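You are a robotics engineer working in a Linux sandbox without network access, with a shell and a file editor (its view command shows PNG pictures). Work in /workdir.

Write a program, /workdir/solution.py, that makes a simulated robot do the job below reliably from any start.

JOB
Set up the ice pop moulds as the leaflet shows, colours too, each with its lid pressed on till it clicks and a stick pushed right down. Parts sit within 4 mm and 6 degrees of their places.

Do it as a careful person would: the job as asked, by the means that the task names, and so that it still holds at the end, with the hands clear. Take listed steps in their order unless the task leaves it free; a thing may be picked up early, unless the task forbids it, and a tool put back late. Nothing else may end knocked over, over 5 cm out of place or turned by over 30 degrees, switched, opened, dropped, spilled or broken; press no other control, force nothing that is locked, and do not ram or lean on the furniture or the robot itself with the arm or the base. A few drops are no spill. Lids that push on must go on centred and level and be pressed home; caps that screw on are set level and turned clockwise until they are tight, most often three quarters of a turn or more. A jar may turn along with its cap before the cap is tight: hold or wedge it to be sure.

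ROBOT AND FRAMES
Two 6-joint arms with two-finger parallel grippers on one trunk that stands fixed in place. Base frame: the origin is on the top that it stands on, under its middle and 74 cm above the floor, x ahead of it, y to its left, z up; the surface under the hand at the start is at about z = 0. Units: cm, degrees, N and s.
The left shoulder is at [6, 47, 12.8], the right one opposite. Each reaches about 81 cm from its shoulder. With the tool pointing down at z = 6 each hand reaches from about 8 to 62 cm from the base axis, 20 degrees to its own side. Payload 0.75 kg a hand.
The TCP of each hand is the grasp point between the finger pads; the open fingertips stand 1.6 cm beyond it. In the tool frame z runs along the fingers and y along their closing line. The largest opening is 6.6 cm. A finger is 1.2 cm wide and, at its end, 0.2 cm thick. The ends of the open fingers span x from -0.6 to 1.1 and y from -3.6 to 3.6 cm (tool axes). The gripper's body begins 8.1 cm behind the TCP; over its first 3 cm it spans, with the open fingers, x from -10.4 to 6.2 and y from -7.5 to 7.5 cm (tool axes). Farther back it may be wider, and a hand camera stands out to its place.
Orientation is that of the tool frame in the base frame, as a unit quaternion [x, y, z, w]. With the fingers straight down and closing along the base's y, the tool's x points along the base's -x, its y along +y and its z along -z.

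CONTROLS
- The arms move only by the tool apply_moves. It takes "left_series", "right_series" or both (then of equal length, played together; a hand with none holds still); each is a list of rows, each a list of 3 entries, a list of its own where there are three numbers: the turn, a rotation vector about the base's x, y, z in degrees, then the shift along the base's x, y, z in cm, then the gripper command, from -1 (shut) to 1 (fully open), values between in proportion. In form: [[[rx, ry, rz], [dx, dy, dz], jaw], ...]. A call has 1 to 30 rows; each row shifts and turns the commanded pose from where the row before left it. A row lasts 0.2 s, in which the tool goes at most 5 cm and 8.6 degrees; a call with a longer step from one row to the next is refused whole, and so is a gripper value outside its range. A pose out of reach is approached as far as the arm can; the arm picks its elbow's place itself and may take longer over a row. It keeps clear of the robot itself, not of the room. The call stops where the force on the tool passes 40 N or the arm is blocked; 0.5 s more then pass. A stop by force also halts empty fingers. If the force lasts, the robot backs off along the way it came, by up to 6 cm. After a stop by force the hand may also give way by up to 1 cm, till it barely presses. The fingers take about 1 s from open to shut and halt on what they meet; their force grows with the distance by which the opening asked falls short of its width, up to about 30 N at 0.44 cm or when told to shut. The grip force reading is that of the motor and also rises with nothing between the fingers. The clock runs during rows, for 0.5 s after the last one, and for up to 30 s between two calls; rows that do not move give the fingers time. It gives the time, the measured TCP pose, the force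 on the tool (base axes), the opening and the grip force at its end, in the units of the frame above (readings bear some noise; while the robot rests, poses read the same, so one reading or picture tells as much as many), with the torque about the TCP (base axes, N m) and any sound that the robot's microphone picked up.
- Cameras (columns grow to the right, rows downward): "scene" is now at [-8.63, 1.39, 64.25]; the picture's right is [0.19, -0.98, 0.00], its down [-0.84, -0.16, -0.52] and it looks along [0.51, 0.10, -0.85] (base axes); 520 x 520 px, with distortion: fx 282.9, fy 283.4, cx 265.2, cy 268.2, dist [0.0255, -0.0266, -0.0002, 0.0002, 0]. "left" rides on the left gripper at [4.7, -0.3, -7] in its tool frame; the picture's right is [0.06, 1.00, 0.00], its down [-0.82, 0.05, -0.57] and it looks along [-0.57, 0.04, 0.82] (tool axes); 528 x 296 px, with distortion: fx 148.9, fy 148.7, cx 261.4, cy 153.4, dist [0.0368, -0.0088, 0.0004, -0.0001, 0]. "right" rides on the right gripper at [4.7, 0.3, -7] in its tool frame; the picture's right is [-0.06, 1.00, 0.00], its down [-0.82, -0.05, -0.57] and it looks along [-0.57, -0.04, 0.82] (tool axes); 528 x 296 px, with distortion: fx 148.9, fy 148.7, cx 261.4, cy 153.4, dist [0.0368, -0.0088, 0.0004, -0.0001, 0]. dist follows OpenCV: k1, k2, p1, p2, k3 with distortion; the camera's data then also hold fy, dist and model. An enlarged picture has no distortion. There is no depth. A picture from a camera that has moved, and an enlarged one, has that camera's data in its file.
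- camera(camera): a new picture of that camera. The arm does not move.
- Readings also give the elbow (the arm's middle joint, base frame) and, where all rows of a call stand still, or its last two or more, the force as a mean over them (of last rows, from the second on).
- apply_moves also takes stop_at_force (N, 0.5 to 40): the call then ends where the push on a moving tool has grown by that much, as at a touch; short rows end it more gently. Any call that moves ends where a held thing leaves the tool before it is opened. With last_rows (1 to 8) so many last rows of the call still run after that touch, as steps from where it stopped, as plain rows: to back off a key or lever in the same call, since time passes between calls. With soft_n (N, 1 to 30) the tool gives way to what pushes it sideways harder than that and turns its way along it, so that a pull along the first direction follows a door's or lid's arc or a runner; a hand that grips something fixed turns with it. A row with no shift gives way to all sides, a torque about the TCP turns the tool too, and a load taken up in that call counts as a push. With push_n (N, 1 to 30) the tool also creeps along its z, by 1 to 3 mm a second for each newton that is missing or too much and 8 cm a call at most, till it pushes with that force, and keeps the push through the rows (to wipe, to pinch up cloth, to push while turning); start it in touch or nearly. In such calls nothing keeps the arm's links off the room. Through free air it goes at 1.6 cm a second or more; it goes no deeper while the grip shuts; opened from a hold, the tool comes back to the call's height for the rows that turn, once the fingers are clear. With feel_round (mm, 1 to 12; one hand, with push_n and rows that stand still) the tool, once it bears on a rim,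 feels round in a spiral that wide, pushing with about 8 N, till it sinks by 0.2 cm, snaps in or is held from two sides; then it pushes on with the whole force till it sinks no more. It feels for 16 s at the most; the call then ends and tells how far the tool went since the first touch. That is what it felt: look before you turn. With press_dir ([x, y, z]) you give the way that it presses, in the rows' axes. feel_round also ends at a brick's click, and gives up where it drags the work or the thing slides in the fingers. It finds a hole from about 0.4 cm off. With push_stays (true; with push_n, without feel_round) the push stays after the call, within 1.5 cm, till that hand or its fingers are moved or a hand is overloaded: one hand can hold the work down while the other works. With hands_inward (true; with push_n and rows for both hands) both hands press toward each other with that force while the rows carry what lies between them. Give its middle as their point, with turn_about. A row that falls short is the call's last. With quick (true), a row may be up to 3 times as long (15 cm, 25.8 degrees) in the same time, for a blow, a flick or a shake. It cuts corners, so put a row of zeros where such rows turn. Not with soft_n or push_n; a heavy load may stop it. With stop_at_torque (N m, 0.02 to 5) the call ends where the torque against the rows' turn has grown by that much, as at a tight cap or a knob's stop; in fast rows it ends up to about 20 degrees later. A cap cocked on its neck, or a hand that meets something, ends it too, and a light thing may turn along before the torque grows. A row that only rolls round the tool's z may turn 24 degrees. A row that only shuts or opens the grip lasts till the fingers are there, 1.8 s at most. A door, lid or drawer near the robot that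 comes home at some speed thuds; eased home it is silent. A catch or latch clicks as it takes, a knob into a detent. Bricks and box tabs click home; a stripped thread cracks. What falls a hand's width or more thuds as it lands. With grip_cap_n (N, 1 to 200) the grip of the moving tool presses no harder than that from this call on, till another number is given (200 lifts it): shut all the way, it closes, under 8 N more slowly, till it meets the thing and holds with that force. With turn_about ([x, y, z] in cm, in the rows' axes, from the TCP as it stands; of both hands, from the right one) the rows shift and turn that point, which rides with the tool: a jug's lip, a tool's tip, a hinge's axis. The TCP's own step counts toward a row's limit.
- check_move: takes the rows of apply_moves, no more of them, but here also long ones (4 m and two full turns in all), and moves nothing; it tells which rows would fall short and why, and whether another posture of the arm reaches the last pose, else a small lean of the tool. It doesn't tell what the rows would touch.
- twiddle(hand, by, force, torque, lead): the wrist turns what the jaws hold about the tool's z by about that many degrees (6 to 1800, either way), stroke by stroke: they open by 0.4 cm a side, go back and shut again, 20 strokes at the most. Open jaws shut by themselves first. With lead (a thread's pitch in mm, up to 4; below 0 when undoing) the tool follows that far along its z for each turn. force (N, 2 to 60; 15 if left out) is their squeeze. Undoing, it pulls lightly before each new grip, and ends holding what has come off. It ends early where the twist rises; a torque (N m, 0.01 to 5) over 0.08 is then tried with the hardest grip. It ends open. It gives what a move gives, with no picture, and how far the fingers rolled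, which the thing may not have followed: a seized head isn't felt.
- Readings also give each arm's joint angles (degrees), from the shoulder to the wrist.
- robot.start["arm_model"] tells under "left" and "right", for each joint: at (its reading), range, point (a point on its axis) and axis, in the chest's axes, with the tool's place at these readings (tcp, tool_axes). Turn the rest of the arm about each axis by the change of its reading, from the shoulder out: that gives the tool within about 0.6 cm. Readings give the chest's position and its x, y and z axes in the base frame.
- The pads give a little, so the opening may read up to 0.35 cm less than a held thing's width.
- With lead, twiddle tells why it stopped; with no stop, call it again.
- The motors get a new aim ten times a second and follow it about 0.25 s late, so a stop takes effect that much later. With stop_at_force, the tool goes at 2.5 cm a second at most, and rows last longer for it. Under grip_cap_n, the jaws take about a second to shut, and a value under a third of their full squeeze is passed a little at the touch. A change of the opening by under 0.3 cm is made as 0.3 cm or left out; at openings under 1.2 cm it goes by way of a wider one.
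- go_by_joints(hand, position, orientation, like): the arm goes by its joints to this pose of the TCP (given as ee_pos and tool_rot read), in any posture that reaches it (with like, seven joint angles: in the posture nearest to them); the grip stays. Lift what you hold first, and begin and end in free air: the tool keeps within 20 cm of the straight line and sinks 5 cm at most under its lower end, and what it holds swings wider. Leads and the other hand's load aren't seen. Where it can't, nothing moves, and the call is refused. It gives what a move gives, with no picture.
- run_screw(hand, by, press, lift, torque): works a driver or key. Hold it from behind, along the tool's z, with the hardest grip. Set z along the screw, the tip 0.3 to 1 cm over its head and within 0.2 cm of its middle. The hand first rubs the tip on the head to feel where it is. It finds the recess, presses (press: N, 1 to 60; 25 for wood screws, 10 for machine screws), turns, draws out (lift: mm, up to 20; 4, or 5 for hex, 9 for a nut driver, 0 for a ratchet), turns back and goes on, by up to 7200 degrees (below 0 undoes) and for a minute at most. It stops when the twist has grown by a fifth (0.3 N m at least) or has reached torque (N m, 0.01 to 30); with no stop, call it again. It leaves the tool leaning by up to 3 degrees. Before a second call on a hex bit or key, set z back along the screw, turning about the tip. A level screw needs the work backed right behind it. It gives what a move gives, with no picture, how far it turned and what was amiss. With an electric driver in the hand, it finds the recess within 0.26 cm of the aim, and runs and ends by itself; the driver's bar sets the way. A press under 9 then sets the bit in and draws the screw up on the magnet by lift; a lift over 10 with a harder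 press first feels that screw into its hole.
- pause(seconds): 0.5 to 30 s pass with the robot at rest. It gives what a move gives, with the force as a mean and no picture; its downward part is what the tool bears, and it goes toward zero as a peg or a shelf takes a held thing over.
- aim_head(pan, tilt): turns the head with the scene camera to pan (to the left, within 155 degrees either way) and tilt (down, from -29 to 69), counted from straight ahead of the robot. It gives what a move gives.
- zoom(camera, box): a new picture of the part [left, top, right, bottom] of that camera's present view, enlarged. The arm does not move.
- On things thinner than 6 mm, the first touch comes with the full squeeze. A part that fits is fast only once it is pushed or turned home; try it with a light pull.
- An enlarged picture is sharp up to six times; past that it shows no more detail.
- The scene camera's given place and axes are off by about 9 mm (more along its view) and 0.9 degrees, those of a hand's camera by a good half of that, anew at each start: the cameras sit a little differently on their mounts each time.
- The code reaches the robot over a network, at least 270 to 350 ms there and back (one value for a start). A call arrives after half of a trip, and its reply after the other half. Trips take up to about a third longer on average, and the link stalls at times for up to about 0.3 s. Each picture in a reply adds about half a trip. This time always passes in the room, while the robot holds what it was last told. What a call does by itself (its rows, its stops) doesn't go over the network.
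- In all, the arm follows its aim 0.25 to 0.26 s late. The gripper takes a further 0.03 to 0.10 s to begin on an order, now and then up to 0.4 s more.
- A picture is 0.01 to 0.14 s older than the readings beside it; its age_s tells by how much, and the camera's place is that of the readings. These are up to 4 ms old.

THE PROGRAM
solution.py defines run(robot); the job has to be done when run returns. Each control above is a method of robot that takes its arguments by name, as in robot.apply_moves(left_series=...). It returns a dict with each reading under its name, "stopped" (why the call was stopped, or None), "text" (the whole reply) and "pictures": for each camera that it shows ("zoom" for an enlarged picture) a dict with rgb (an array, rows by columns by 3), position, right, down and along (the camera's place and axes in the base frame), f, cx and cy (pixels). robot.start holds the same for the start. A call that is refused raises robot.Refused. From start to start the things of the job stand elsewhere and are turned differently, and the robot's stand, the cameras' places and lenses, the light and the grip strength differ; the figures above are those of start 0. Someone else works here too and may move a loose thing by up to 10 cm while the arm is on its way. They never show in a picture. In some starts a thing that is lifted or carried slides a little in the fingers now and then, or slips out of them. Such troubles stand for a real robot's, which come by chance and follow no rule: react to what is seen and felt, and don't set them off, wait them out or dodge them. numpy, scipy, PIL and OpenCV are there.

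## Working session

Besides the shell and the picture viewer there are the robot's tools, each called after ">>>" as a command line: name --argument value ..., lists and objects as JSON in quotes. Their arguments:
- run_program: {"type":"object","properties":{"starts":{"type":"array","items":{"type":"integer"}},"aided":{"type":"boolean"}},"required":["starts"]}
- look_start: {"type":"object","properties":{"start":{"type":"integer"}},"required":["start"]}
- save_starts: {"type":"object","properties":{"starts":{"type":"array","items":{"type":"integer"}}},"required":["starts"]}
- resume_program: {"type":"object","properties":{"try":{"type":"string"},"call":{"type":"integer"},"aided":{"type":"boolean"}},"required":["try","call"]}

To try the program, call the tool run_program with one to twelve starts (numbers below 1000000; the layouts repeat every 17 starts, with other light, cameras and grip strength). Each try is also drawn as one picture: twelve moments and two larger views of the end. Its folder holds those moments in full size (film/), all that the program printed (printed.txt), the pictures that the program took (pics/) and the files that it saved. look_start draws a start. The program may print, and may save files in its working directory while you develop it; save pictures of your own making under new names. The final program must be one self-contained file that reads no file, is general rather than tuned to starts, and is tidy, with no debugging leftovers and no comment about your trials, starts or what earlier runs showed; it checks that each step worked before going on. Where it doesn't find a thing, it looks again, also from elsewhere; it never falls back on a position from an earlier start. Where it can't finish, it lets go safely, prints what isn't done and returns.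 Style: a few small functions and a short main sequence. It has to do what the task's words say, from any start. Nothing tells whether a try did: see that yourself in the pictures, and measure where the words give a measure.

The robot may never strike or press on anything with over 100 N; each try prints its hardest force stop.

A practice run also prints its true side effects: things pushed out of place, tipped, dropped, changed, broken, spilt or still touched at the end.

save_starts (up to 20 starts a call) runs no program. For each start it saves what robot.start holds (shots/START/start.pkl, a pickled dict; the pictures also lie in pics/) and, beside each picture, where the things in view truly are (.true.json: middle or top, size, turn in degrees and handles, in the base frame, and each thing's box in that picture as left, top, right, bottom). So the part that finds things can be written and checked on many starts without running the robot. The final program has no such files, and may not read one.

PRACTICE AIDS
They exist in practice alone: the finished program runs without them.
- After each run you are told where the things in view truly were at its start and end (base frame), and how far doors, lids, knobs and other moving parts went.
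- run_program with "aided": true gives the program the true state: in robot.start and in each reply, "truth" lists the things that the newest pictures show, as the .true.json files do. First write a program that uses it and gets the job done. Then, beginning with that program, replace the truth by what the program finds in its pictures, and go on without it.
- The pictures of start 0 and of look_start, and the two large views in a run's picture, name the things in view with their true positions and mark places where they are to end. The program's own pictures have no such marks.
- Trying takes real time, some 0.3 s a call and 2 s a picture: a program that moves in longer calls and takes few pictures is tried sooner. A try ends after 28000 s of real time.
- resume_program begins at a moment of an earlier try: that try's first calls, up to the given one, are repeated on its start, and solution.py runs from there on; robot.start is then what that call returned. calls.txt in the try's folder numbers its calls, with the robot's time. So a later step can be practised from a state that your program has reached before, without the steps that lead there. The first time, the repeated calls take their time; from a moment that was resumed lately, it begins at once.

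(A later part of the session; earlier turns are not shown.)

>>> run_program --starts '[0]' --aided true

```text
start 0: the program ran to its end; ended at 11 s after 14 calls; force stops 0; side effects: none; picture: runs/004_start0/film.png
truly, at the start (base frame, cm): ice pop mould stand middle [25.3, 9.3, 3.1], turned -88.0 degrees; mould holder middle [44.2, 13.5, 1.2], turned -98.0 degrees; pink ice pop mould middle [26.5, 52.2, 3.6], turned -77.0 degrees; yellow ice pop mould middle [10.5, 16.1, 3.6], turned 154.0 degrees; green ice pop mould middle [13.6, 24.5, 3.6], turned 94.0 degrees; green ice pop mould middle [20.3, 39.3, 3.6], turned -44.0 degrees; pink ice pop mould middle [46.8, 34.3, 3.6], turned 71.0 degrees; yellow ice pop mould middle [24.6, 26.2, 3.6], turned 37.0 degrees; ice pop stick middle [39.1, -15.6, 6.3], turned -67.0 degrees; ice pop stick middle [40.7, -18.6, 6.3], turned -67.0 degrees; ice pop stick middle [42.0, -21.7, 6.3], turned -67.0 degrees; ice pop stick middle [43.1, -25.0, 6.3], turned -67.0 degrees; ice pop stick middle [44.7, -28.0, 6.3], turned -67.0 degrees; ice pop stick middle [46.0, -31.1, 6.3], turned -67.0 degrees; mould lid middle [17.6, -9.1, 1.1], turned 109.0 degrees; mould lid middle [12.7, -17.8, 1.1], turned -112.0 degrees
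truly, at the end (base frame, cm): ice pop mould stand middle [25.3, 9.3, 3.1], turned -88.0 degrees; mould holder middle [44.2, 13.5, 1.2], turned -98.0 degrees; pink ice pop mould middle [26.5, 52.2, 3.6], turned -77.0 degrees; yellow ice pop mould middle [10.5, 16.1, 3.6], turned 154.0 degrees; green ice pop mould middle [13.6, 24.5, 3.6], turned 94.0 degrees; green ice pop mould middle [20.3, 39.3, 3.6], turned -44.0 degrees; pink ice pop mould middle [46.8, 34.3, 3.6], turned 71.0 degrees; yellow ice pop mould middle [24.6, 26.2, 3.6], turned 37.0 degrees; ice pop stick middle [39.1, -15.6, 6.3], turned -67.0 degrees; ice pop stick middle [40.7, -18.6, 6.3], turned -67.0 degrees; ice pop stick middle [42.0, -21.7, 6.3], turned -67.0 degrees; ice pop stick middle [43.1, -25.0, 6.3], turned -67.0 degrees; ice pop stick middle [44.7, -28.0, 6.3], turned -67.0 degrees; ice pop stick middle [46.0, -31.1, 6.3], turned -67.0 degrees; mould lid middle [17.6, -9.1, 1.1], turned 109.0 degrees; mould lid middle [12.7, -17.8, 1.1], turned -112.0 degrees
t_force: [-2.1, 3.7, -3.4]
left_torque: [-0.06, -0.01, 0.04]
left_grip_width: 6.59
left_grip_force: 0.1
left_joint angles: [57.3, 22.2, 0.0, 45.1, 0.0, 114.0, 57.0]
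left_elbow: [15.11, 32.79, 38.3]
right_ee_pos: [30.42, -24.76, 29.84]
right_tool_rot: [-0.004, 1.0, -0.009, -0.011]
right_force: [1.8, 1.4, 0.4]
right_torque: [0.06, -0.07, 0.04]
right_grip_width: 6.59
right_grip_force: 0.0
right_joint angles: [42.3, -3.0, 0.0, 80.0, 0.1, 104.6, 41.8]
right_elbow: [9.2, -44.1, 43.1]
left joints allow a turn about the tool's z of: [230.0, -110.0]
right joints allow a turn about the tool's z of: [130.0, -210.0]
chest position: [-0.01, 0.0, 12.79]
chest axes: [[1.0, 0.0, 0.0], [0.0, 1.0, 0.0], [0.0, 0.0, 1.0]]
head pan, tilt: [10.7, 58.5]
dict_keys(['stopped', 'text', 'time', 'left_ee_pos', 'left_tool_rot', 'left_force', 'left_torque', 'left_grip_width', 'left_grip_force', 'left_joint angles', 'left_elbow', 'right_ee_pos', 'right_tool_rot', 'right_force', 'right_torque', 'right_grip_width', 'right_grip_force', 'right_joint angles', 'right_elbow', "left joints allow a turn about the tool's z of", "right joints allow a turn about the tool's z of", 'chest position', 'chest axes', 'head pan, tilt', 'truth', 'pictures'])
dict_keys([])
time: 5.2
left_ee_pos: [4.85, 25.42, 34.72]
left_tool_rot: [0.003, 1.0, 0.008, 0.003]
left_force: [0.7, 2.3, -3.3]
left_torque: [0.04, 0.0, 0.0]
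left_grip_width: 6.59
left_grip_force: 0.0
left_joint angles: [93.2, -21.9, 0.0, 88.7, -0.2, 114.1, 92.8]
left_elbow: [6.31, 52.6, 42.89]
right_ee_pos: [9.76, -25.36, 30.0]
right_tool_rot: [-0.005, 1.0, -0.009, -0.002]
right_force: [0.1, -1.5, -0.7]
right_torque: [-0.03, 0.03, 0.06]
right_grip_width: 6.59
right_grip_force: 0.2
right_joint angles: [80.1, -24.0, 0.0, 99.8, 0.1, 105.2, 79.5]
right_elbow: [4.8, -53.69, 42.58]
left joints allow a turn about the tool's z of: [260.0, -80.0]
right joints allow a turn about the tool's z of: [90.0, -250.0]
chest position: [-0.01, 0.0, 12.79]
chest axes: [[1.0, 0.0, 0.0], [0.0, 1.0, 0.0], [0.0, 0.0, 1.0]]
head pan, tilt: [10.7, 58.5]
taken
3.07 times; it has an f, cx and cy of its own
{'position': array([-8.63,  1.39, 64.25]), 'right': array([ 0.1857, -0.9826,  0.    ]), 'down': array([-0.8374, -0.1583, -0.5231]), 'along': array([ 0.514 ,  0.0971, -0.8523]), 'f': 867.1, 'cx': 459.3, 'cy': 681.3, 'age_s': 0.049, 'rgb': (520, 520, 3)}
(520, 520, 3)
(520, 520, 3)
(520, 520, 3)
(520, 520, 3)
(520, 520, 3)
(520, 520, 3)
(520, 520, 3)
(520, 520, 3)
(520, 520, 3)
```

```bash
cd /workdir; ls runs/004_start0/pics; cat > dev/mont.py <<'E'
import sys,cv2,numpy as np
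# usage: mont.py out cols scale files...
out,cols,sc=sys.argv[1],int(sys.argv[2]),float(sys.argv[3])
ims=[cv2.imread(f) for f in sys.argv[4:]]
ims=[cv2.resize(i,None,fx=sc,fy=sc,interpolation=cv2.INTER_CUBIC if sc>1 else cv2.INTER_AREA) for i in ims]
H=max(i.shape[0] for i in ims);W=max(i.shape[1] for i in ims)
rows=(len(ims)+cols-1)//cols
m=np.zeros((rows*H,cols*W,3),np.uint8)
for k,i in enumerate(ims):
    i=i.copy(); cv2.putText(i,sys.argv[4+k].split('/')[-1][:-4],(3,14),0,0.45,(0,255,255),1)
    m[k//cols*H:k//cols*H+i.shape[0],k%cols*W:k%cols*W+i.shape[1]]=i
cv2.imwrite(out,m)
E
cd runs/004_start0/pics; python3 /workdir/dev/mont.py /workdir/dev/a.png 2 1.5 007_zoom.png 008_zoom.png 009_zoom.png 010_zoom.png;  python3 /workdir/dev/mont.py /workdir/dev/b.png 3 1 005_scene.png 011_zoom.png 012_zoom.png 013_zoom.png 014_zoom.png 015_zoom.png
```

```text
000_left.json
000_left.png
000_right.json
000_right.png
000_scene.json
000_scene.png
005_scene.json
005_scene.png
006_zoom.json
006_zoom.png
007_zoom.json
007_zoom.png
008_zoom.json
008_zoom.png
009_zoom.json
009_zoom.png
010_zoom.json
010_zoom.png
011_zoom.json
011_zoom.png
012_zoom.json
012_zoom.png
013_zoom.json
013_zoom.png
014_zoom.json
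014_zoom.png
015_zoom.json
015_zoom.png
```

View /workdir/dev/a.png

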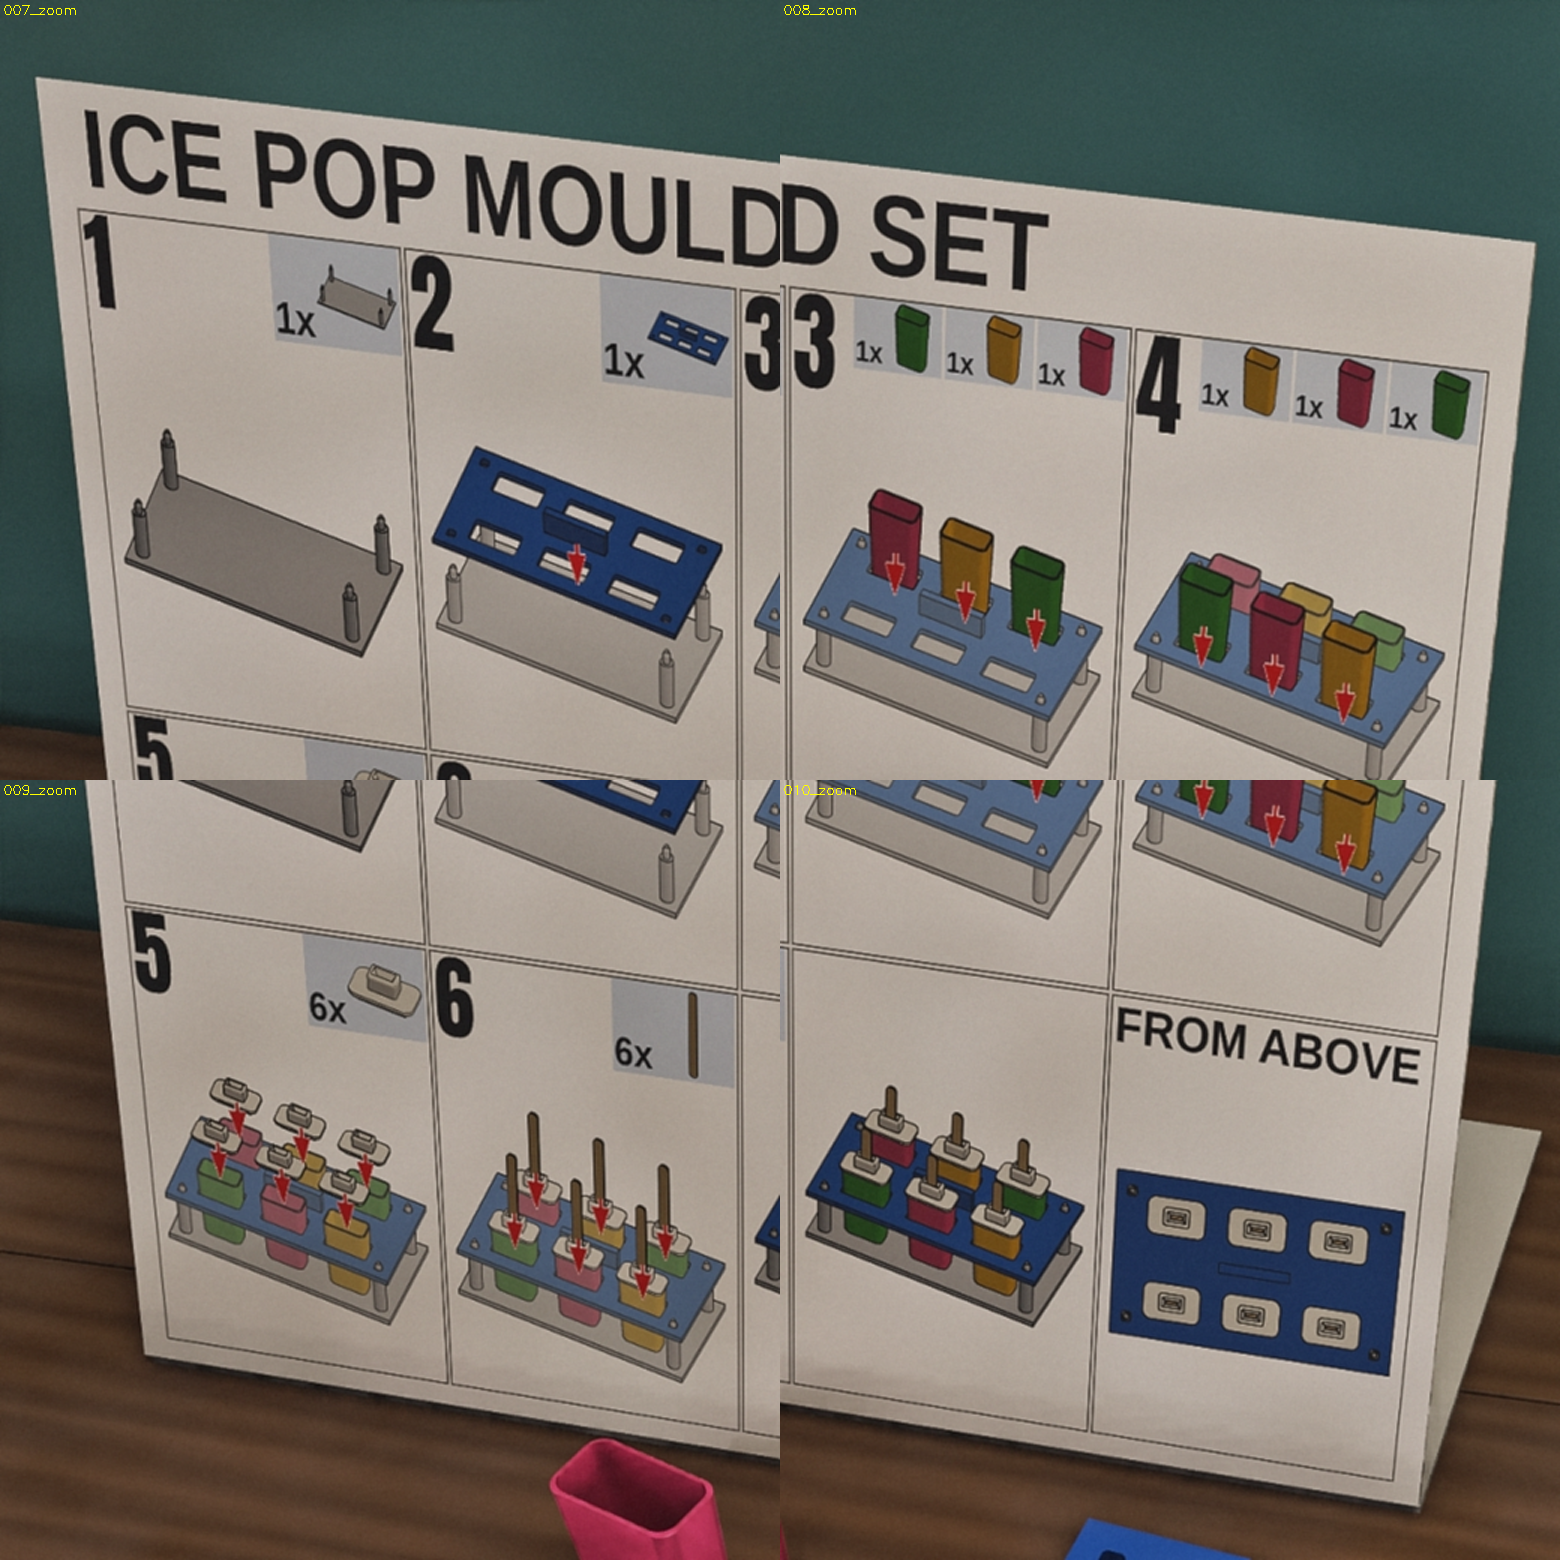

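View /workdir/dev/b.png

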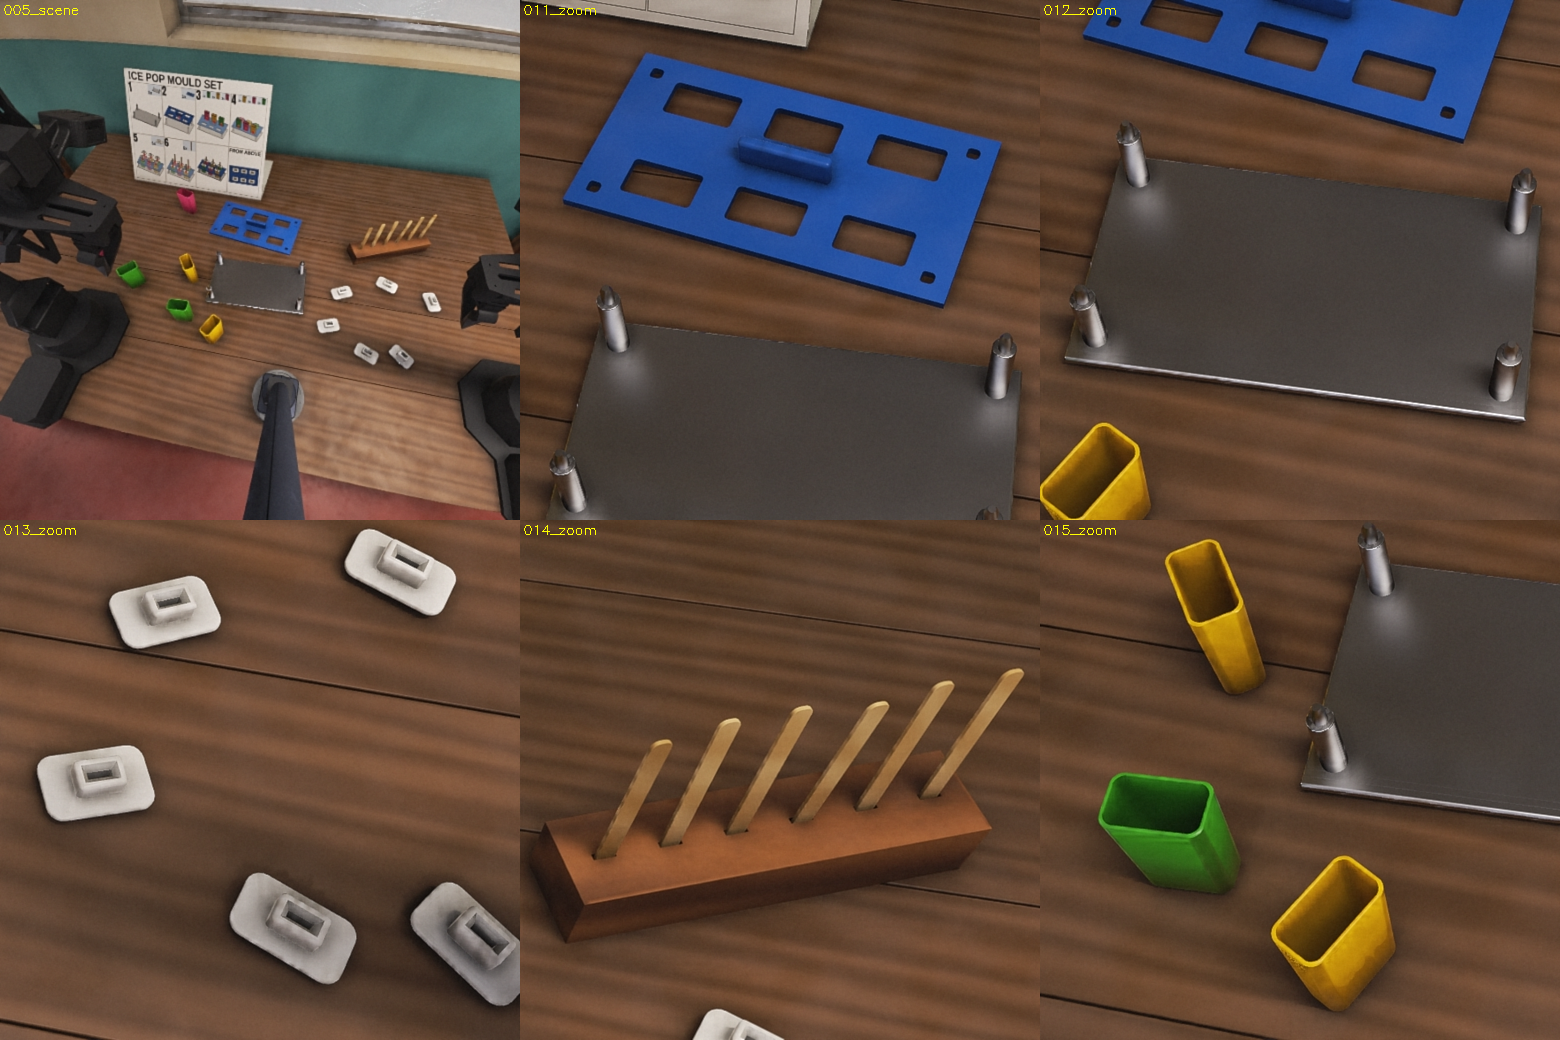

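```bash
cd /workdir; cat > solution.py <<'E'
import numpy as np, pickle, time
from scipy.spatial.transform import Rotation as Ro
DOWN=Ro.from_quat([0,1,0,0])
def go(robot, st, h, p, yaw, jaw=1):
    d=np.array(p)-st[h+'_ee_pos']
    rv=(Ro.from_euler('z',yaw,degrees=True)*DOWN*Ro.from_quat(st[h+'_tool_rot']).inv()).as_rotvec(degrees=True)
    n=int(max(np.linalg.norm(d)/4,np.linalg.norm(rv)/8))+1
    return robot.apply_moves(**{h+'_series':[[list(rv/n),list(d/n),jaw]]*n})
def show(tag,r,h):
    e=(Ro.from_quat(r[h+'_tool_rot'])*DOWN.inv()).as_euler('xyz',degrees=True).round(2)
    print(tag,r['time'],r[h+'_ee_pos'],e,r[h+'_force'],r[h+'_joint angles'],r[h+'_grip_width'],r['stopped'])
def run(robot):
    st=robot.start
    t0=time.time()
    h='right'
    r=go(robot,st,h,[22,-18,12],0); show('go',r,h)
    print(r['text'])
    for i in range(3):
        r=robot.apply_moves(right_series=[[[0,0,0],[0,0,0],1]]); show('zero',r,h)
    r=robot.pause(seconds=2); show('pause',r,h)
    for ax in range(3):
      for s in (1,-1):
        for i in range(6):
            d=[0,0,0]; d[ax]=0.15*s
            r=robot.apply_moves(right_series=[[[0,0,0],d,1]]); show(f'step{ax} {s}',r,h)
    for s in (1,-1):
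        for i in range(5):
            r=robot.apply_moves(right_series=[[[0,0,s*.5],[0,0,0],1]]); show(f'yaw {s}',r,h)
    print('real',time.time()-t0); t0=time.time()
    for jaw in (1,0,-1):
        r=robot.apply_moves(right_series=[[[0,0,0],[0,0,0],jaw]]); show('jaw',r,h)
        robot.camera(camera='right')
        z=robot.zoom(camera='right',box=[176,80,352,179]); print(z['text'],{k:(v if k!='rgb' else v.shape) for k,v in z['pictures']['zoom'].items()})
    print('real',time.time()-t0)
    z=robot.zoom(camera='right',box=[0,0,528,296]); print(z['text'],{k:(v if k!='rgb' else v.shape) for k,v in z['pictures']['zoom'].items()})
    z=robot.zoom(camera='right',box=[200,40,320,160]); print(z['text'],{k:(v if k!='rgb' else v.shape) for k,v in z['pictures']['zoom'].items()})
    print(z.get('truth'))
E
```

```text
(no output)
```

>>> run_program --starts '[0]' --aided true

```text
start 0: the program ran to its end; ended at 64 s after 62 calls; force stops 0; side effects: none; picture: runs/005_start0/film.png
truly, at the start (base frame, cm): ice pop mould stand middle [25.3, 9.3, 3.1], turned -88.0 degrees; mould holder middle [44.2, 13.5, 1.2], turned -98.0 degrees; pink ice pop mould middle [26.5, 52.2, 3.6], turned -77.0 degrees; yellow ice pop mould middle [10.5, 16.1, 3.6], turned 154.0 degrees; green ice pop mould middle [13.6, 24.5, 3.6], turned 94.0 degrees; green ice pop mould middle [20.3, 39.3, 3.6], turned -44.0 degrees; pink ice pop mould middle [46.8, 34.3, 3.6], turned 71.0 degrees; yellow ice pop mould middle [24.6, 26.2, 3.6], turned 37.0 degrees; ice pop stick middle [39.1, -15.6, 6.3], turned -67.0 degrees; ice pop stick middle [40.7, -18.6, 6.3], turned -67.0 degrees; ice pop stick middle [42.0, -21.7, 6.3], turned -67.0 degrees; ice pop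 stick middle [43.1, -25.0, 6.3], turned -67.0 degrees; ice pop stick middle [44.7, -28.0, 6.3], turned -67.0 degrees; ice pop stick middle [46.0, -31.1, 6.3], turned -67.0 degrees; mould lid middle [17.6, -9.1, 1.1], turned 109.0 degrees; mould lid middle [12.7, -17.8, 1.1], turned -112.0 degrees
truly, at the end (base frame, cm): ice pop mould stand middle [25.3, 9.3, 3.1], turned -88.0 degrees; mould holder middle [44.2, 13.5, 1.2], turned -98.0 degrees; pink ice pop mould middle [26.5, 52.2, 3.6], turned -77.0 degrees; yellow ice pop mould middle [10.5, 16.1, 3.6], turned 154.0 degrees; green ice pop mould middle [13.6, 24.5, 3.6], turned 94.0 degrees; green ice pop mould middle [20.3, 39.3, 3.6], turned -44.0 degrees; pink ice pop mould middle [46.8, 34.3, 3.6], turned 71.0 degrees; yellow ice pop mould middle [24.6, 26.2, 3.6], turned 37.0 degrees; ice pop stick middle [39.1, -15.6, 6.3], turned -67.0 degrees; ice pop stick middle [40.7, -18.6, 6.3], turned -67.0 degrees; ice pop stick middle [42.0, -21.7, 6.3], turned -67.0 degrees; mould lid middle [17.6, -9.1, 1.1], turned 109.0 degrees; mould lid middle [12.7, -17.8, 1.1], turned -112.0 degrees; mould lid middle [13.5, -25.3, 1.1], turned -130.0 degrees; mould lid middle [26.8, -11.8, 1.1], turned 115.0 degrees; mould lid middle [31.1, -22.9, 1.1], turned -113.0 degrees
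e_s': 0.052, 'rgb': (296, 528, 3)}
2.51 times; it has an f, cx and cy of its own {'position': array([ 17.12, -17.88,  19.26]), 'right': array([0.0555, 0.9984, 0.0025]), 'down': array([ 0.8116, -0.0466,  0.5822]), 'along': array([ 0.5815, -0.0302, -0.813 ]), 'f': 373.0, 'cx': 267.3, 'cy': 279.5, 'age_s': 0.044, 'rgb': (296, 528, 3)}
[{'name': 'ice pop mould stand', 'centre': [25.3, 9.3, 3.1], 'size': [24.0, 13.0, 6.1], 'yaw': -88.0, 'tilt': 0, 'foot_top_z': [0.0, 6.1]}, {'name': 'mould holder', 'centre': [44.2, 13.5, 1.2], 'size': [24.0, 13.0, 2.4], 'yaw': -98.0, 'tilt': 0, 'foot_top_z': [0.0, 2.4]}, {'name': 'pink ice pop mould', 'centre': [26.5, 52.2, 3.6], 'size': [4.5, 2.6, 7.2], 'yaw': -77.0, 'tilt': 0, 'foot_top_z': [0.0, 7.2]}, {'name': 'yellow ice pop mould', 'centre': [10.5, 16.1, 3.6], 'size': [4.5, 2.6, 7.2], 'yaw': 154.0, 'tilt': 0, 'foot_top_z': [0.0, 7.2]}, {'name': 'green ice pop mould', 'centre': [13.6, 24.5, 3.6], 'size': [4.5, 2.6, 7.2], 'yaw': 94.0, 'tilt': 0, 'foot_top_z': [0.0, 7.2]}, {'name': 'green ice pop mould', 'centre': [20.3, 39.3, 3.6], 'size': [4.5, 2.6, 7.2], 'yaw': -44.0, 'tilt': 0, 'foot_top_z': [0.0, 7.2]}, {'name': 'pink ice pop mould', 'centre': [46.8, 34.3, 3.6], 'size': [4.5, 2.6, 7.2], 'yaw': 71.0, 'tilt': 0, 'foot_top_z': [0.0, 7.2]}, {'name': 'yellow ice pop mould', 'centre': [24.6, 26.2, 3.6], 'size': [4.5, 2.6, 7.2], 'yaw': 37.0, 'tilt': 0, 'foot_top_z': [0.0, 7.2]}, {'name': 'ice pop stick', 'centre': [39.1, -15.6, 6.3], 'size': [1.0, 0.2, 11.4], 'yaw': -67.0, 'tilt': 1, 'foot_top_z': [0.6, 12.0]}, {'name': 'ice pop stick', 'centre': [40.7, -18.6, 6.3], 'size': [1.0, 0.2, 11.4], 'yaw': -67.0, 'tilt': 1, 'foot_top_z': [0.6, 12.0]}, {'name': 'ice pop stick', 'centre': [42.0, -21.7, 6.3], 'size': [1.0, 0.2, 11.4], 'yaw': -67.0, 'tilt':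 1, 'foot_top_z': [0.6, 12.0]}, {'name': 'ice pop stick', 'centre': [43.1, -25.0, 6.3], 'size': [1.0, 0.2, 11.4], 'yaw': -67.0, 'tilt': 1, 'foot_top_z': [0.6, 12.0]}, {'name': 'ice pop stick', 'centre': [44.7, -28.0, 6.3], 'size': [1.0, 0.2, 11.4], 'yaw': -67.0, 'tilt': 1, 'foot_top_z': [0.6, 12.0]}, {'name': 'ice pop stick', 'centre': [46.0, -31.1, 6.3], 'size': [1.0, 0.2, 11.4], 'yaw': -67.0, 'tilt': 1, 'foot_top_z': [0.6, 12.0]}, {'name': 'mould lid', 'centre': [17.6, -9.1, 1.1], 'size': [4.7, 2.9, 2.1], 'yaw': 109.0, 'tilt': 0, 'foot_top_z': [0.0, 2.1]}, {'name': 'mould lid', 'centre': [12.7, -17.8, 1.1], 'size': [4.7, 2.9, 2.1], 'yaw': -112.0, 'tilt': 0, 'foot_top_z': [0.0, 2.1]}]
```

```bash
cd /workdir; d=$(ls -d runs/*|tail -1); cat $d/printed.txt | cut -c1-260 | head -90; ls $d/pics/*.png
```

```text
go 1.8 [22.08, -18.1, 12.14] [-0.46 -0.23  0.23] [0.8, 2.4, -0.8] [61.2, -1.4, 0.0, 112.6, -0.5, 69.2, 61.1] 6.59 None
time: 1.8
left_ee_pos: [28.01, 7.22, 26.64]
left_tool_rot: [0.003, 1.0, 0.009, -0.005]
left_force: [1.3, -1.5, 0.8]
left_torque: [0.01, 0.02, 0.0]
left_grip_width: 6.59
left_grip_force: 0.1
left_joint angles: [61.0, 22.7, 0.0, 51.0, 0.0, 107.5, 60.7]
left_elbow: [14.3, 32.09, 38.18]
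right_ee_pos: [22.08, -18.1, 12.14]
right_tool_rot: [-0.002, 1.0, -0.004, 0.002]
right_force: [0.8, 2.4, -0.8]
right_torque: [-0.03, 0.01, 0.03]
right_grip_width: 6.59
right_grip_force: 0.1
right_joint angles: [61.2, -1.4, 0.0, 112.6, -0.5, 69.2, 61.1]
right_elbow: [8.47, -42.4, 42.9]
right joints allow a turn about the tool's z of: [110.0, -230.0]
chest position: [-0.01, 0.0, 12.79]
chest axes: [[1.0, 0.0, 0.0], [0.0, 1.0, 0.0], [0.0, 0.0, 1.0]]
head pan, tilt: [10.7, 58.5]
zero 2.8 [22.04, -18.11, 12.1] [-0.46 -0.23  0.12] [1.9, 2.6, -0.5] [61.2, -1.5, 0.0, 112.7, -0.3, 69.0, 61.1] 6.59 None
zero 3.8 [22.03, -18.12, 12.09] [-0.46 -0.23  0.12] [1.8, 3.0, -0.5] [61.2, -1.5, 0.0, 112.8, -0.3, 69.0, 61.2] 6.59 None
zero 4.9 [22.03, -18.13, 12.09] [-0.46 -0.23  0.12] [1.4, 3.1, 0.1] [61.2, -1.5, 0.0, 112.8, -0.3, 69.0, 61.2] 6.59 None
pause 7.7 [22.0, -18.13, 12.08] [-0.46 -0.23  0.12] [1.2, 1.7, -1.0] [61.2, -1.6, 0.0, 112.8, -0.3, 69.0, 61.2] 6.59 None
step0 1 8.8 [22.02, -18.15, 12.09] [-0.46 -0.23  0.  ] [0.0, 1.5, -0.9] [61.1, -1.6, 0.0, 112.9, -0.3, 69.0, 61.2] 6.59 None
step0 1 9.8 [22.1, -18.21, 12.09] [-0.46 -0.23 -0.11] [0.0, 1.5, -0.2] [60.9, -1.6, 0.0, 112.9, -0.3, 69.0, 61.1] 6.59 None
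step0 1 10.8 [22.14, -18.2, 12.1] [-0.34 -0.23 -0.11] [-0.7, -0.6, -0.6] [60.9, -1.6, 0.0, 112.9, -0.3, 68.9, 61.1] 6.59 None
step0 1 11.9 [22.29, -18.27, 12.13] [-0.34 -0.23 -0.11] [-1.5, -1.8, 0.1] [60.7, -1.6, 0.0, 112.8, -0.3, 68.9, 60.9] 6.59 None
step0 1 13.0 [22.48, -18.31, 12.12] [-0.23 -0.23 -0.23] [-1.2, -1.8, -0.8] [60.3, -1.6, 0.0, 112.8, -0.3, 68.9, 60.6] 6.59 None
step0 1 14.0 [22.6, -18.33, 12.2] [-0.11 -0.34 -0.11] [-1.5, -2.2, -0.2] [60.1, -1.6, 0.0, 112.6, -0.3, 68.9, 60.3] 6.59 None
step0 -1 15.0 [22.61, -18.32, 12.21] [-0.11 -0.34 -0.11] [-1.1, -1.9, -0.2] [60.1, -1.6, 0.0, 112.6, -0.3, 68.9, 60.3] 6.59 None
step0 -1 16.1 [22.62, -18.32, 12.22] [-0.11 -0.34 -0.11] [-0.5, -0.7, 0.2] [60.1, -1.6, 0.0, 112.6, -0.3, 68.9, 60.3] 6.59 None
step0 -1 17.1 [22.53, -18.27, 12.23] [-0.11 -0.34  0.  ] [-0.1, 0.2, -0.2] [60.3, -1.6, 0.0, 112.6, -0.3, 68.9, 60.3] 6.59 None
step0 -1 18.1 [22.45, -18.21, 12.2] [-0.11 -0.34  0.  ] [2.3, 2.2, 0.5] [60.4, -1.6, 0.0, 112.6, -0.3, 68.9, 60.5] 6.59 None
step0 -1 19.2 [22.26, -18.15, 12.17] [-0.11 -0.34  0.  ] [1.7, 2.5, 0.8] [60.8, -1.6, 0.0, 112.7, -0.3, 68.9, 60.8] 6.59 None
step0 -1 20.2 [22.14, -18.14, 12.17] [-0.11 -0.34  0.  ] [0.8, 2.4, 0.2] [61.0, -1.6, 0.0, 112.7, -0.3, 68.9, 61.0] 6.59 None
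step1 1 21.3 [22.12, -18.13, 12.16] [-0.11 -0.34  0.  ] [1.8, 0.9, -0.8] [61.0, -1.6, 0.0, 112.8, -0.3, 68.9, 61.1] 6.59 None
step1 1 22.3 [22.0, -18.03, 12.14] [-0.11 -0.34  0.  ] [0.2, -1.9, 0.5] [61.3, -1.6, 0.0, 112.8, -0.3, 68.9, 61.3] 6.59 None
step1 1 23.3 [22.0, -18.02, 12.15] [-0.11 -0.34  0.  ] [-0.9, -3.2, -1.4] [61.3, -1.6, 0.0, 112.7, -0.3, 68.9, 61.3] 6.59 None
step1 1 24.4 [21.99, -17.9, 12.26] [ 0.   -0.34  0.  ] [-1.1, -2.9, -1.1] [61.4, -1.5, 0.0, 112.5, -0.3, 68.9, 61.4] 6.59 None
step1 1 25.4 [21.97, -17.72, 12.22] [ 0.   -0.34  0.  ] [-1.2, -2.1, -0.7] [61.6, -1.2, 0.0, 112.2, -0.3, 68.9, 61.6] 6.59 None
step1 1 26.5 [21.97, -17.58, 12.23] [ 0.   -0.34  0.  ] [-0.6, -3.1, 0.2] [61.7, -1.1, 0.0, 112.0, -0.3, 68.9, 61.7] 6.59 None
step1 -1 27.5 [21.99, -17.51, 12.25] [ 0.   -0.46  0.  ] [0.1, -0.6, -0.2] [61.7, -1.0, 0.0, 111.9, -0.3, 69.0, 61.8] 6.59 None
step1 -1 28.5 [21.99, -17.51, 12.25] [ 0.   -0.46  0.  ] [0.7, 0.7, 0.1] [61.7, -1.0, 0.0, 111.9, -0.3, 69.0, 61.8] 6.59 None
step1 -1 29.6 [21.97, -17.54, 12.22] [ 0.   -0.34  0.  ] [0.7, 1.5, 0.7] [61.7, -1.0, 0.0, 111.9, -0.3, 69.0, 61.8] 6.59 None
step1 -1 30.6 [21.9, -17.68, 12.07] [-0.34 -0.23  0.  ] [1.9, 1.7, 0.3] [61.7, -1.0, 0.0, 112.2, -0.3, 68.9, 61.8] 6.59 None
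step1 -1 31.7 [21.81, -17.81, 12.06] [-0.34 -0.23  0.  ] [1.5, 2.4, -0.1] [61.7, -1.2, 0.0, 112.5, -0.3, 68.9, 61.8] 6.59 None
step1 -1 32.7 [21.83, -17.99, 11.97] [-0.34 -0.11 -0.11] [0.9, 3.7, 0.1] [61.6, -1.3, 0.0, 112.8, -0.3, 68.8, 61.7] 6.59 None
step2 1 33.8 [21.81, -18.01, 12.08] [-0.34 -0.11 -0.11] [0.9, 2.4, -0.9] [61.6, -1.5, 0.0, 112.8, -0.3, 69.0, 61.7] 6.59 None
step2 1 34.9 [21.79, -18.12, 12.08] [-0.46 -0.12 -0.11] [0.5, 2.2, -1.2] [61.5, -1.6, 0.0, 112.8, -0.3, 69.2, 61.7] 6.59 None
step2 1 35.9 [21.78, -18.19, 12.17] [-0.57 -0.   -0.11] [0.5, 2.2, -1.0] [61.5, -1.7, 0.0, 112.8, -0.3, 69.4, 61.7] 6.59 None
step2 1 37.0 [21.72, -18.27, 12.3] [-0.69  0.11 -0.12] [0.8, 1.1, -2.1] [61.5, -1.9, 0.0, 112.8, -0.3, 69.8, 61.7] 6.59 None
step2 1 38.0 [21.71, -18.28, 12.39] [-0.92  0.23 -0.12] [-0.1, 0.6, -2.3] [61.5, -1.9, 0.0, 112.6, -0.3, 70.2, 61.7] 6.59 None
step2 1 39.1 [21.68, -18.33, 12.51] [-0.92  0.23 -0.12] [0.1, -0.3, -2.8] [61.5, -2.1, 0.0, 112.5, -0.3, 70.4, 61.7] 6.59 None
step2 -1 40.1 [21.71, -18.28, 12.54] [-0.8   0.11 -0.12] [1.0, 1.8, -0.5] [61.5, -2.1, 0.0, 112.5, -0.3, 70.3, 61.6] 6.59 None
step2 -1 41.2 [21.74, -18.24, 12.59] [-0.57 -0.   -0.11] [0.4, 0.0, 0.2] [61.4, -2.1, 0.0, 112.5, -0.3, 70.2, 61.6] 6.59 None
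step2 -1 42.2 [21.83, -18.14, 12.58] [-0.34 -0.23 -0.11] [0.3, -0.5, -0.2] [61.4, -2.1, 0.0, 112.5, -0.3, 69.8, 61.6] 6.59 None
step2 -1 43.2 [21.84, -18.11, 12.58] [-0.11 -0.34 -0.23] [-0.2, 0.6, 0.4] [61.4, -2.1, 0.0, 112.5, -0.3, 69.6, 61.6] 6.59 None
step2 -1 44.4 [21.88, -18.03, 12.51] [ 0.23 -0.34 -0.23] [0.8, 1.6, 0.5] [61.4, -2.1, 0.0, 112.6, -0.3, 69.2, 61.6] 6.59 None
step2 -1 45.5 [21.92, -17.98, 12.48] [ 0.34 -0.46 -0.23] [1.2, -0.1, 0.9] [61.4, -2.1, 0.0, 112.7, -0.3, 68.9, 61.6] 6.59 None
yaw 1 46.5 [21.9, -18.03, 12.41] [ 0.23 -0.46  0.11] [0.0, 0.1, 1.0] [61.4, -2.1, 0.0, 112.9, -0.3, 68.9, 61.4] 6.59 None
yaw 1 47.5 [21.9, -18.04, 12.4] [ 0.23 -0.46  0.23] [0.2, 0.0, 0.0] [61.4, -2.1, 0.0, 112.9, -0.3, 68.9, 61.3] 6.59 None
yaw 1 48.5 [21.88, -18.08, 12.39] [ 0.11 -0.34  0.92] [-0.4, -0.5, -1.5] [61.4, -2.1, 0.0, 112.9, -0.3, 69.0, 60.5] 6.59 None
yaw 1 49.5 [21.83, -18.1, 12.35] [-0.   -0.23  1.72] [-1.0, -0.2, 0.0] [61.4, -2.1, 0.0, 112.9, -0.3, 69.1, 59.8] 6.59 None
yaw 1 50.8 [21.81, -18.07, 12.35] [ 0.11 -0.35  2.06] [0.3, 1.2, 1.0] [61.4, -2.1, 0.0, 112.9, -0.1, 69.0, 59.3] 6.59 None
yaw -1 51.9 [21.87, -18.07, 12.34] [ 0.11 -0.46  2.18] [0.6, 1.5, 1.1] [61.4, -2.1, 0.0, 112.9, -0.3, 68.9, 59.3] 6.59 None
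yaw -1 52.9 [21.85, -18.11, 12.34] [-0.01 -0.46  2.06] [-1.1, 0.0, -0.8] [61.4, -2.1, 0.0, 112.9, -0.3, 69.1, 59.4] 6.59 None
yaw -1 54.0 [21.88, -18.03, 12.35] [ 0.34 -0.35  1.72] [0.5, 0.9, 0.5] [61.4, -2.1, 0.0, 112.9, -0.1, 68.8, 59.7] 6.59 None
yaw -1 55.0 [21.88, -18.04, 12.34] [ 0.34 -0.35  1.26] [0.1, 0.5, 0.5] [61.4, -2.1, 0.0, 112.9, -0.1, 68.8, 60.1] 6.59 None
yaw -1 56.0 [21.85, -18.1, 12.35] [ 0.11 -0.34  0.57] [0.4, -0.8, -0.9] [61.4, -2.1, 0.0, 112.9, -0.1, 68.9, 60.7] 6.59 None
real 39.58305883407593
jaw 57.1 [21.85, -18.1, 12.35] [ 0.11 -0.34  0.57] [-0.2, -0.9, 0.1] [61.4, -2.1, 0.0, 112.9, -0.1, 68.9, 60.7] 6.59 None
3.00 times; it has an f, cx and cy of its own {'position': array([ 17.11, -17.88,  19.32]), 'right': array([0.0481, 0.9988, 0.0033]), 'down': array([ 0.8137, -0.0412,  0.5797]), 'along': array([ 0.5792, -0.0253, -0.8148]), 'f': 447.4, 'cx': 256.3, 'cy': 219.2,
jaw 59.8 [21.96, -18.15, 12.34] [-0.12 -0.57  0.34] [-0.1, 0.2, 0.8] [61.4, -2.1, 0.0, 113.0, -0.5, 68.9, 61.2] 3.31 None
3.00 times; it has an f, cx and cy of its own {'position': array([ 17.19, -17.91,  19.28]), 'right': array([5.390e-02, 9.985e-01, 5.000e-04]), 'down': array([ 0.8104, -0.044 ,  0.5842]), 'along': array([ 0.5834, -0.0311, -0.8116]), 'f': 447.4, 'cx': 256.3, 'cy
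jaw 62.2 [21.91, -18.11, 12.32] [ 0.11 -0.34  0.23] [0.4, 1.3, 1.2] [61.4, -2.1, 0.0, 113.0, -0.3, 68.8, 61.2] 0.0 None
3.00 times; it has an f, cx and cy of its own {'position': array([ 17.12, -17.88,  19.26]), 'right': array([0.0554, 0.9984, 0.0026]), 'down': array([ 0.8116, -0.0466,  0.5823]), 'along': array([ 0.5816, -0.0301, -0.8129]), 'f': 447.4, 'cx': 256.3, 'cy': 219.2,
real 6.639004945755005
1.00 times; it has an f, cx and cy of its own {'position': array([ 17.12, -17.88,  19.26]), 'right': array([0.0555, 0.9984, 0.0026]), 'down': array([ 0.8116, -0.0466,  0.5823]), 'along': array([ 0.5815, -0.0301, -0.8129]), 'f': 148.4, 'cx': 260.1, 'cy': 154.4,
2.51 times; it has an f, cx and cy of its own {'position': array([ 17.12, -17.88,  19.26]), 'right': array([0.0555, 0.9984, 0.0025]), 'down': array([ 0.8116, -0.0466,  0.5822]), 'along': array([ 0.5815, -0.0302, -0.813 ]), 'f': 373.0, 'cx': 267.3, 'cy': 279.5,
[{'name': 'ice pop mould stand', 'centre': [25.3, 9.3, 3.1], 'size': [24.0, 13.0, 6.1], 'yaw': -88.0, 'tilt': 0, 'foot_top_z': [0.0, 6.1]}, {'name': 'mould holder', 'centre': [44.2, 13.5, 1.2], 'size': [24.0, 13.0, 2.4], 'yaw': -98.0, 'tilt': 0, 'foot_top_z': 
runs/005_start0/pics/000_left.png
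runs/005_start0/pics/000_right.png
runs/005_start0/pics/000_scene.png
runs/005_start0/pics/063_right.png
runs/005_start0/pics/064_zoom.png
runs/005_start0/pics/066_right.png
runs/005_start0/pics/068_zoom.png
runs/005_start0/pics/070_right.png
runs/005_start0/pics/071_zoom.png
runs/005_start0/pics/072_zoom.png
runs/005_start0/pics/073_zoom.png
```

```bash
cd /workdir/runs/005_start0/pics; python3 /workdir/dev/mont.py /workdir/dev/a.png 2 1.5 063_right.png 064_zoom.png 066_right.png 068_zoom.png 070_right.png 071_zoom.png 072_zoom.png 073_zoom.png
```

```text
(no output)
```

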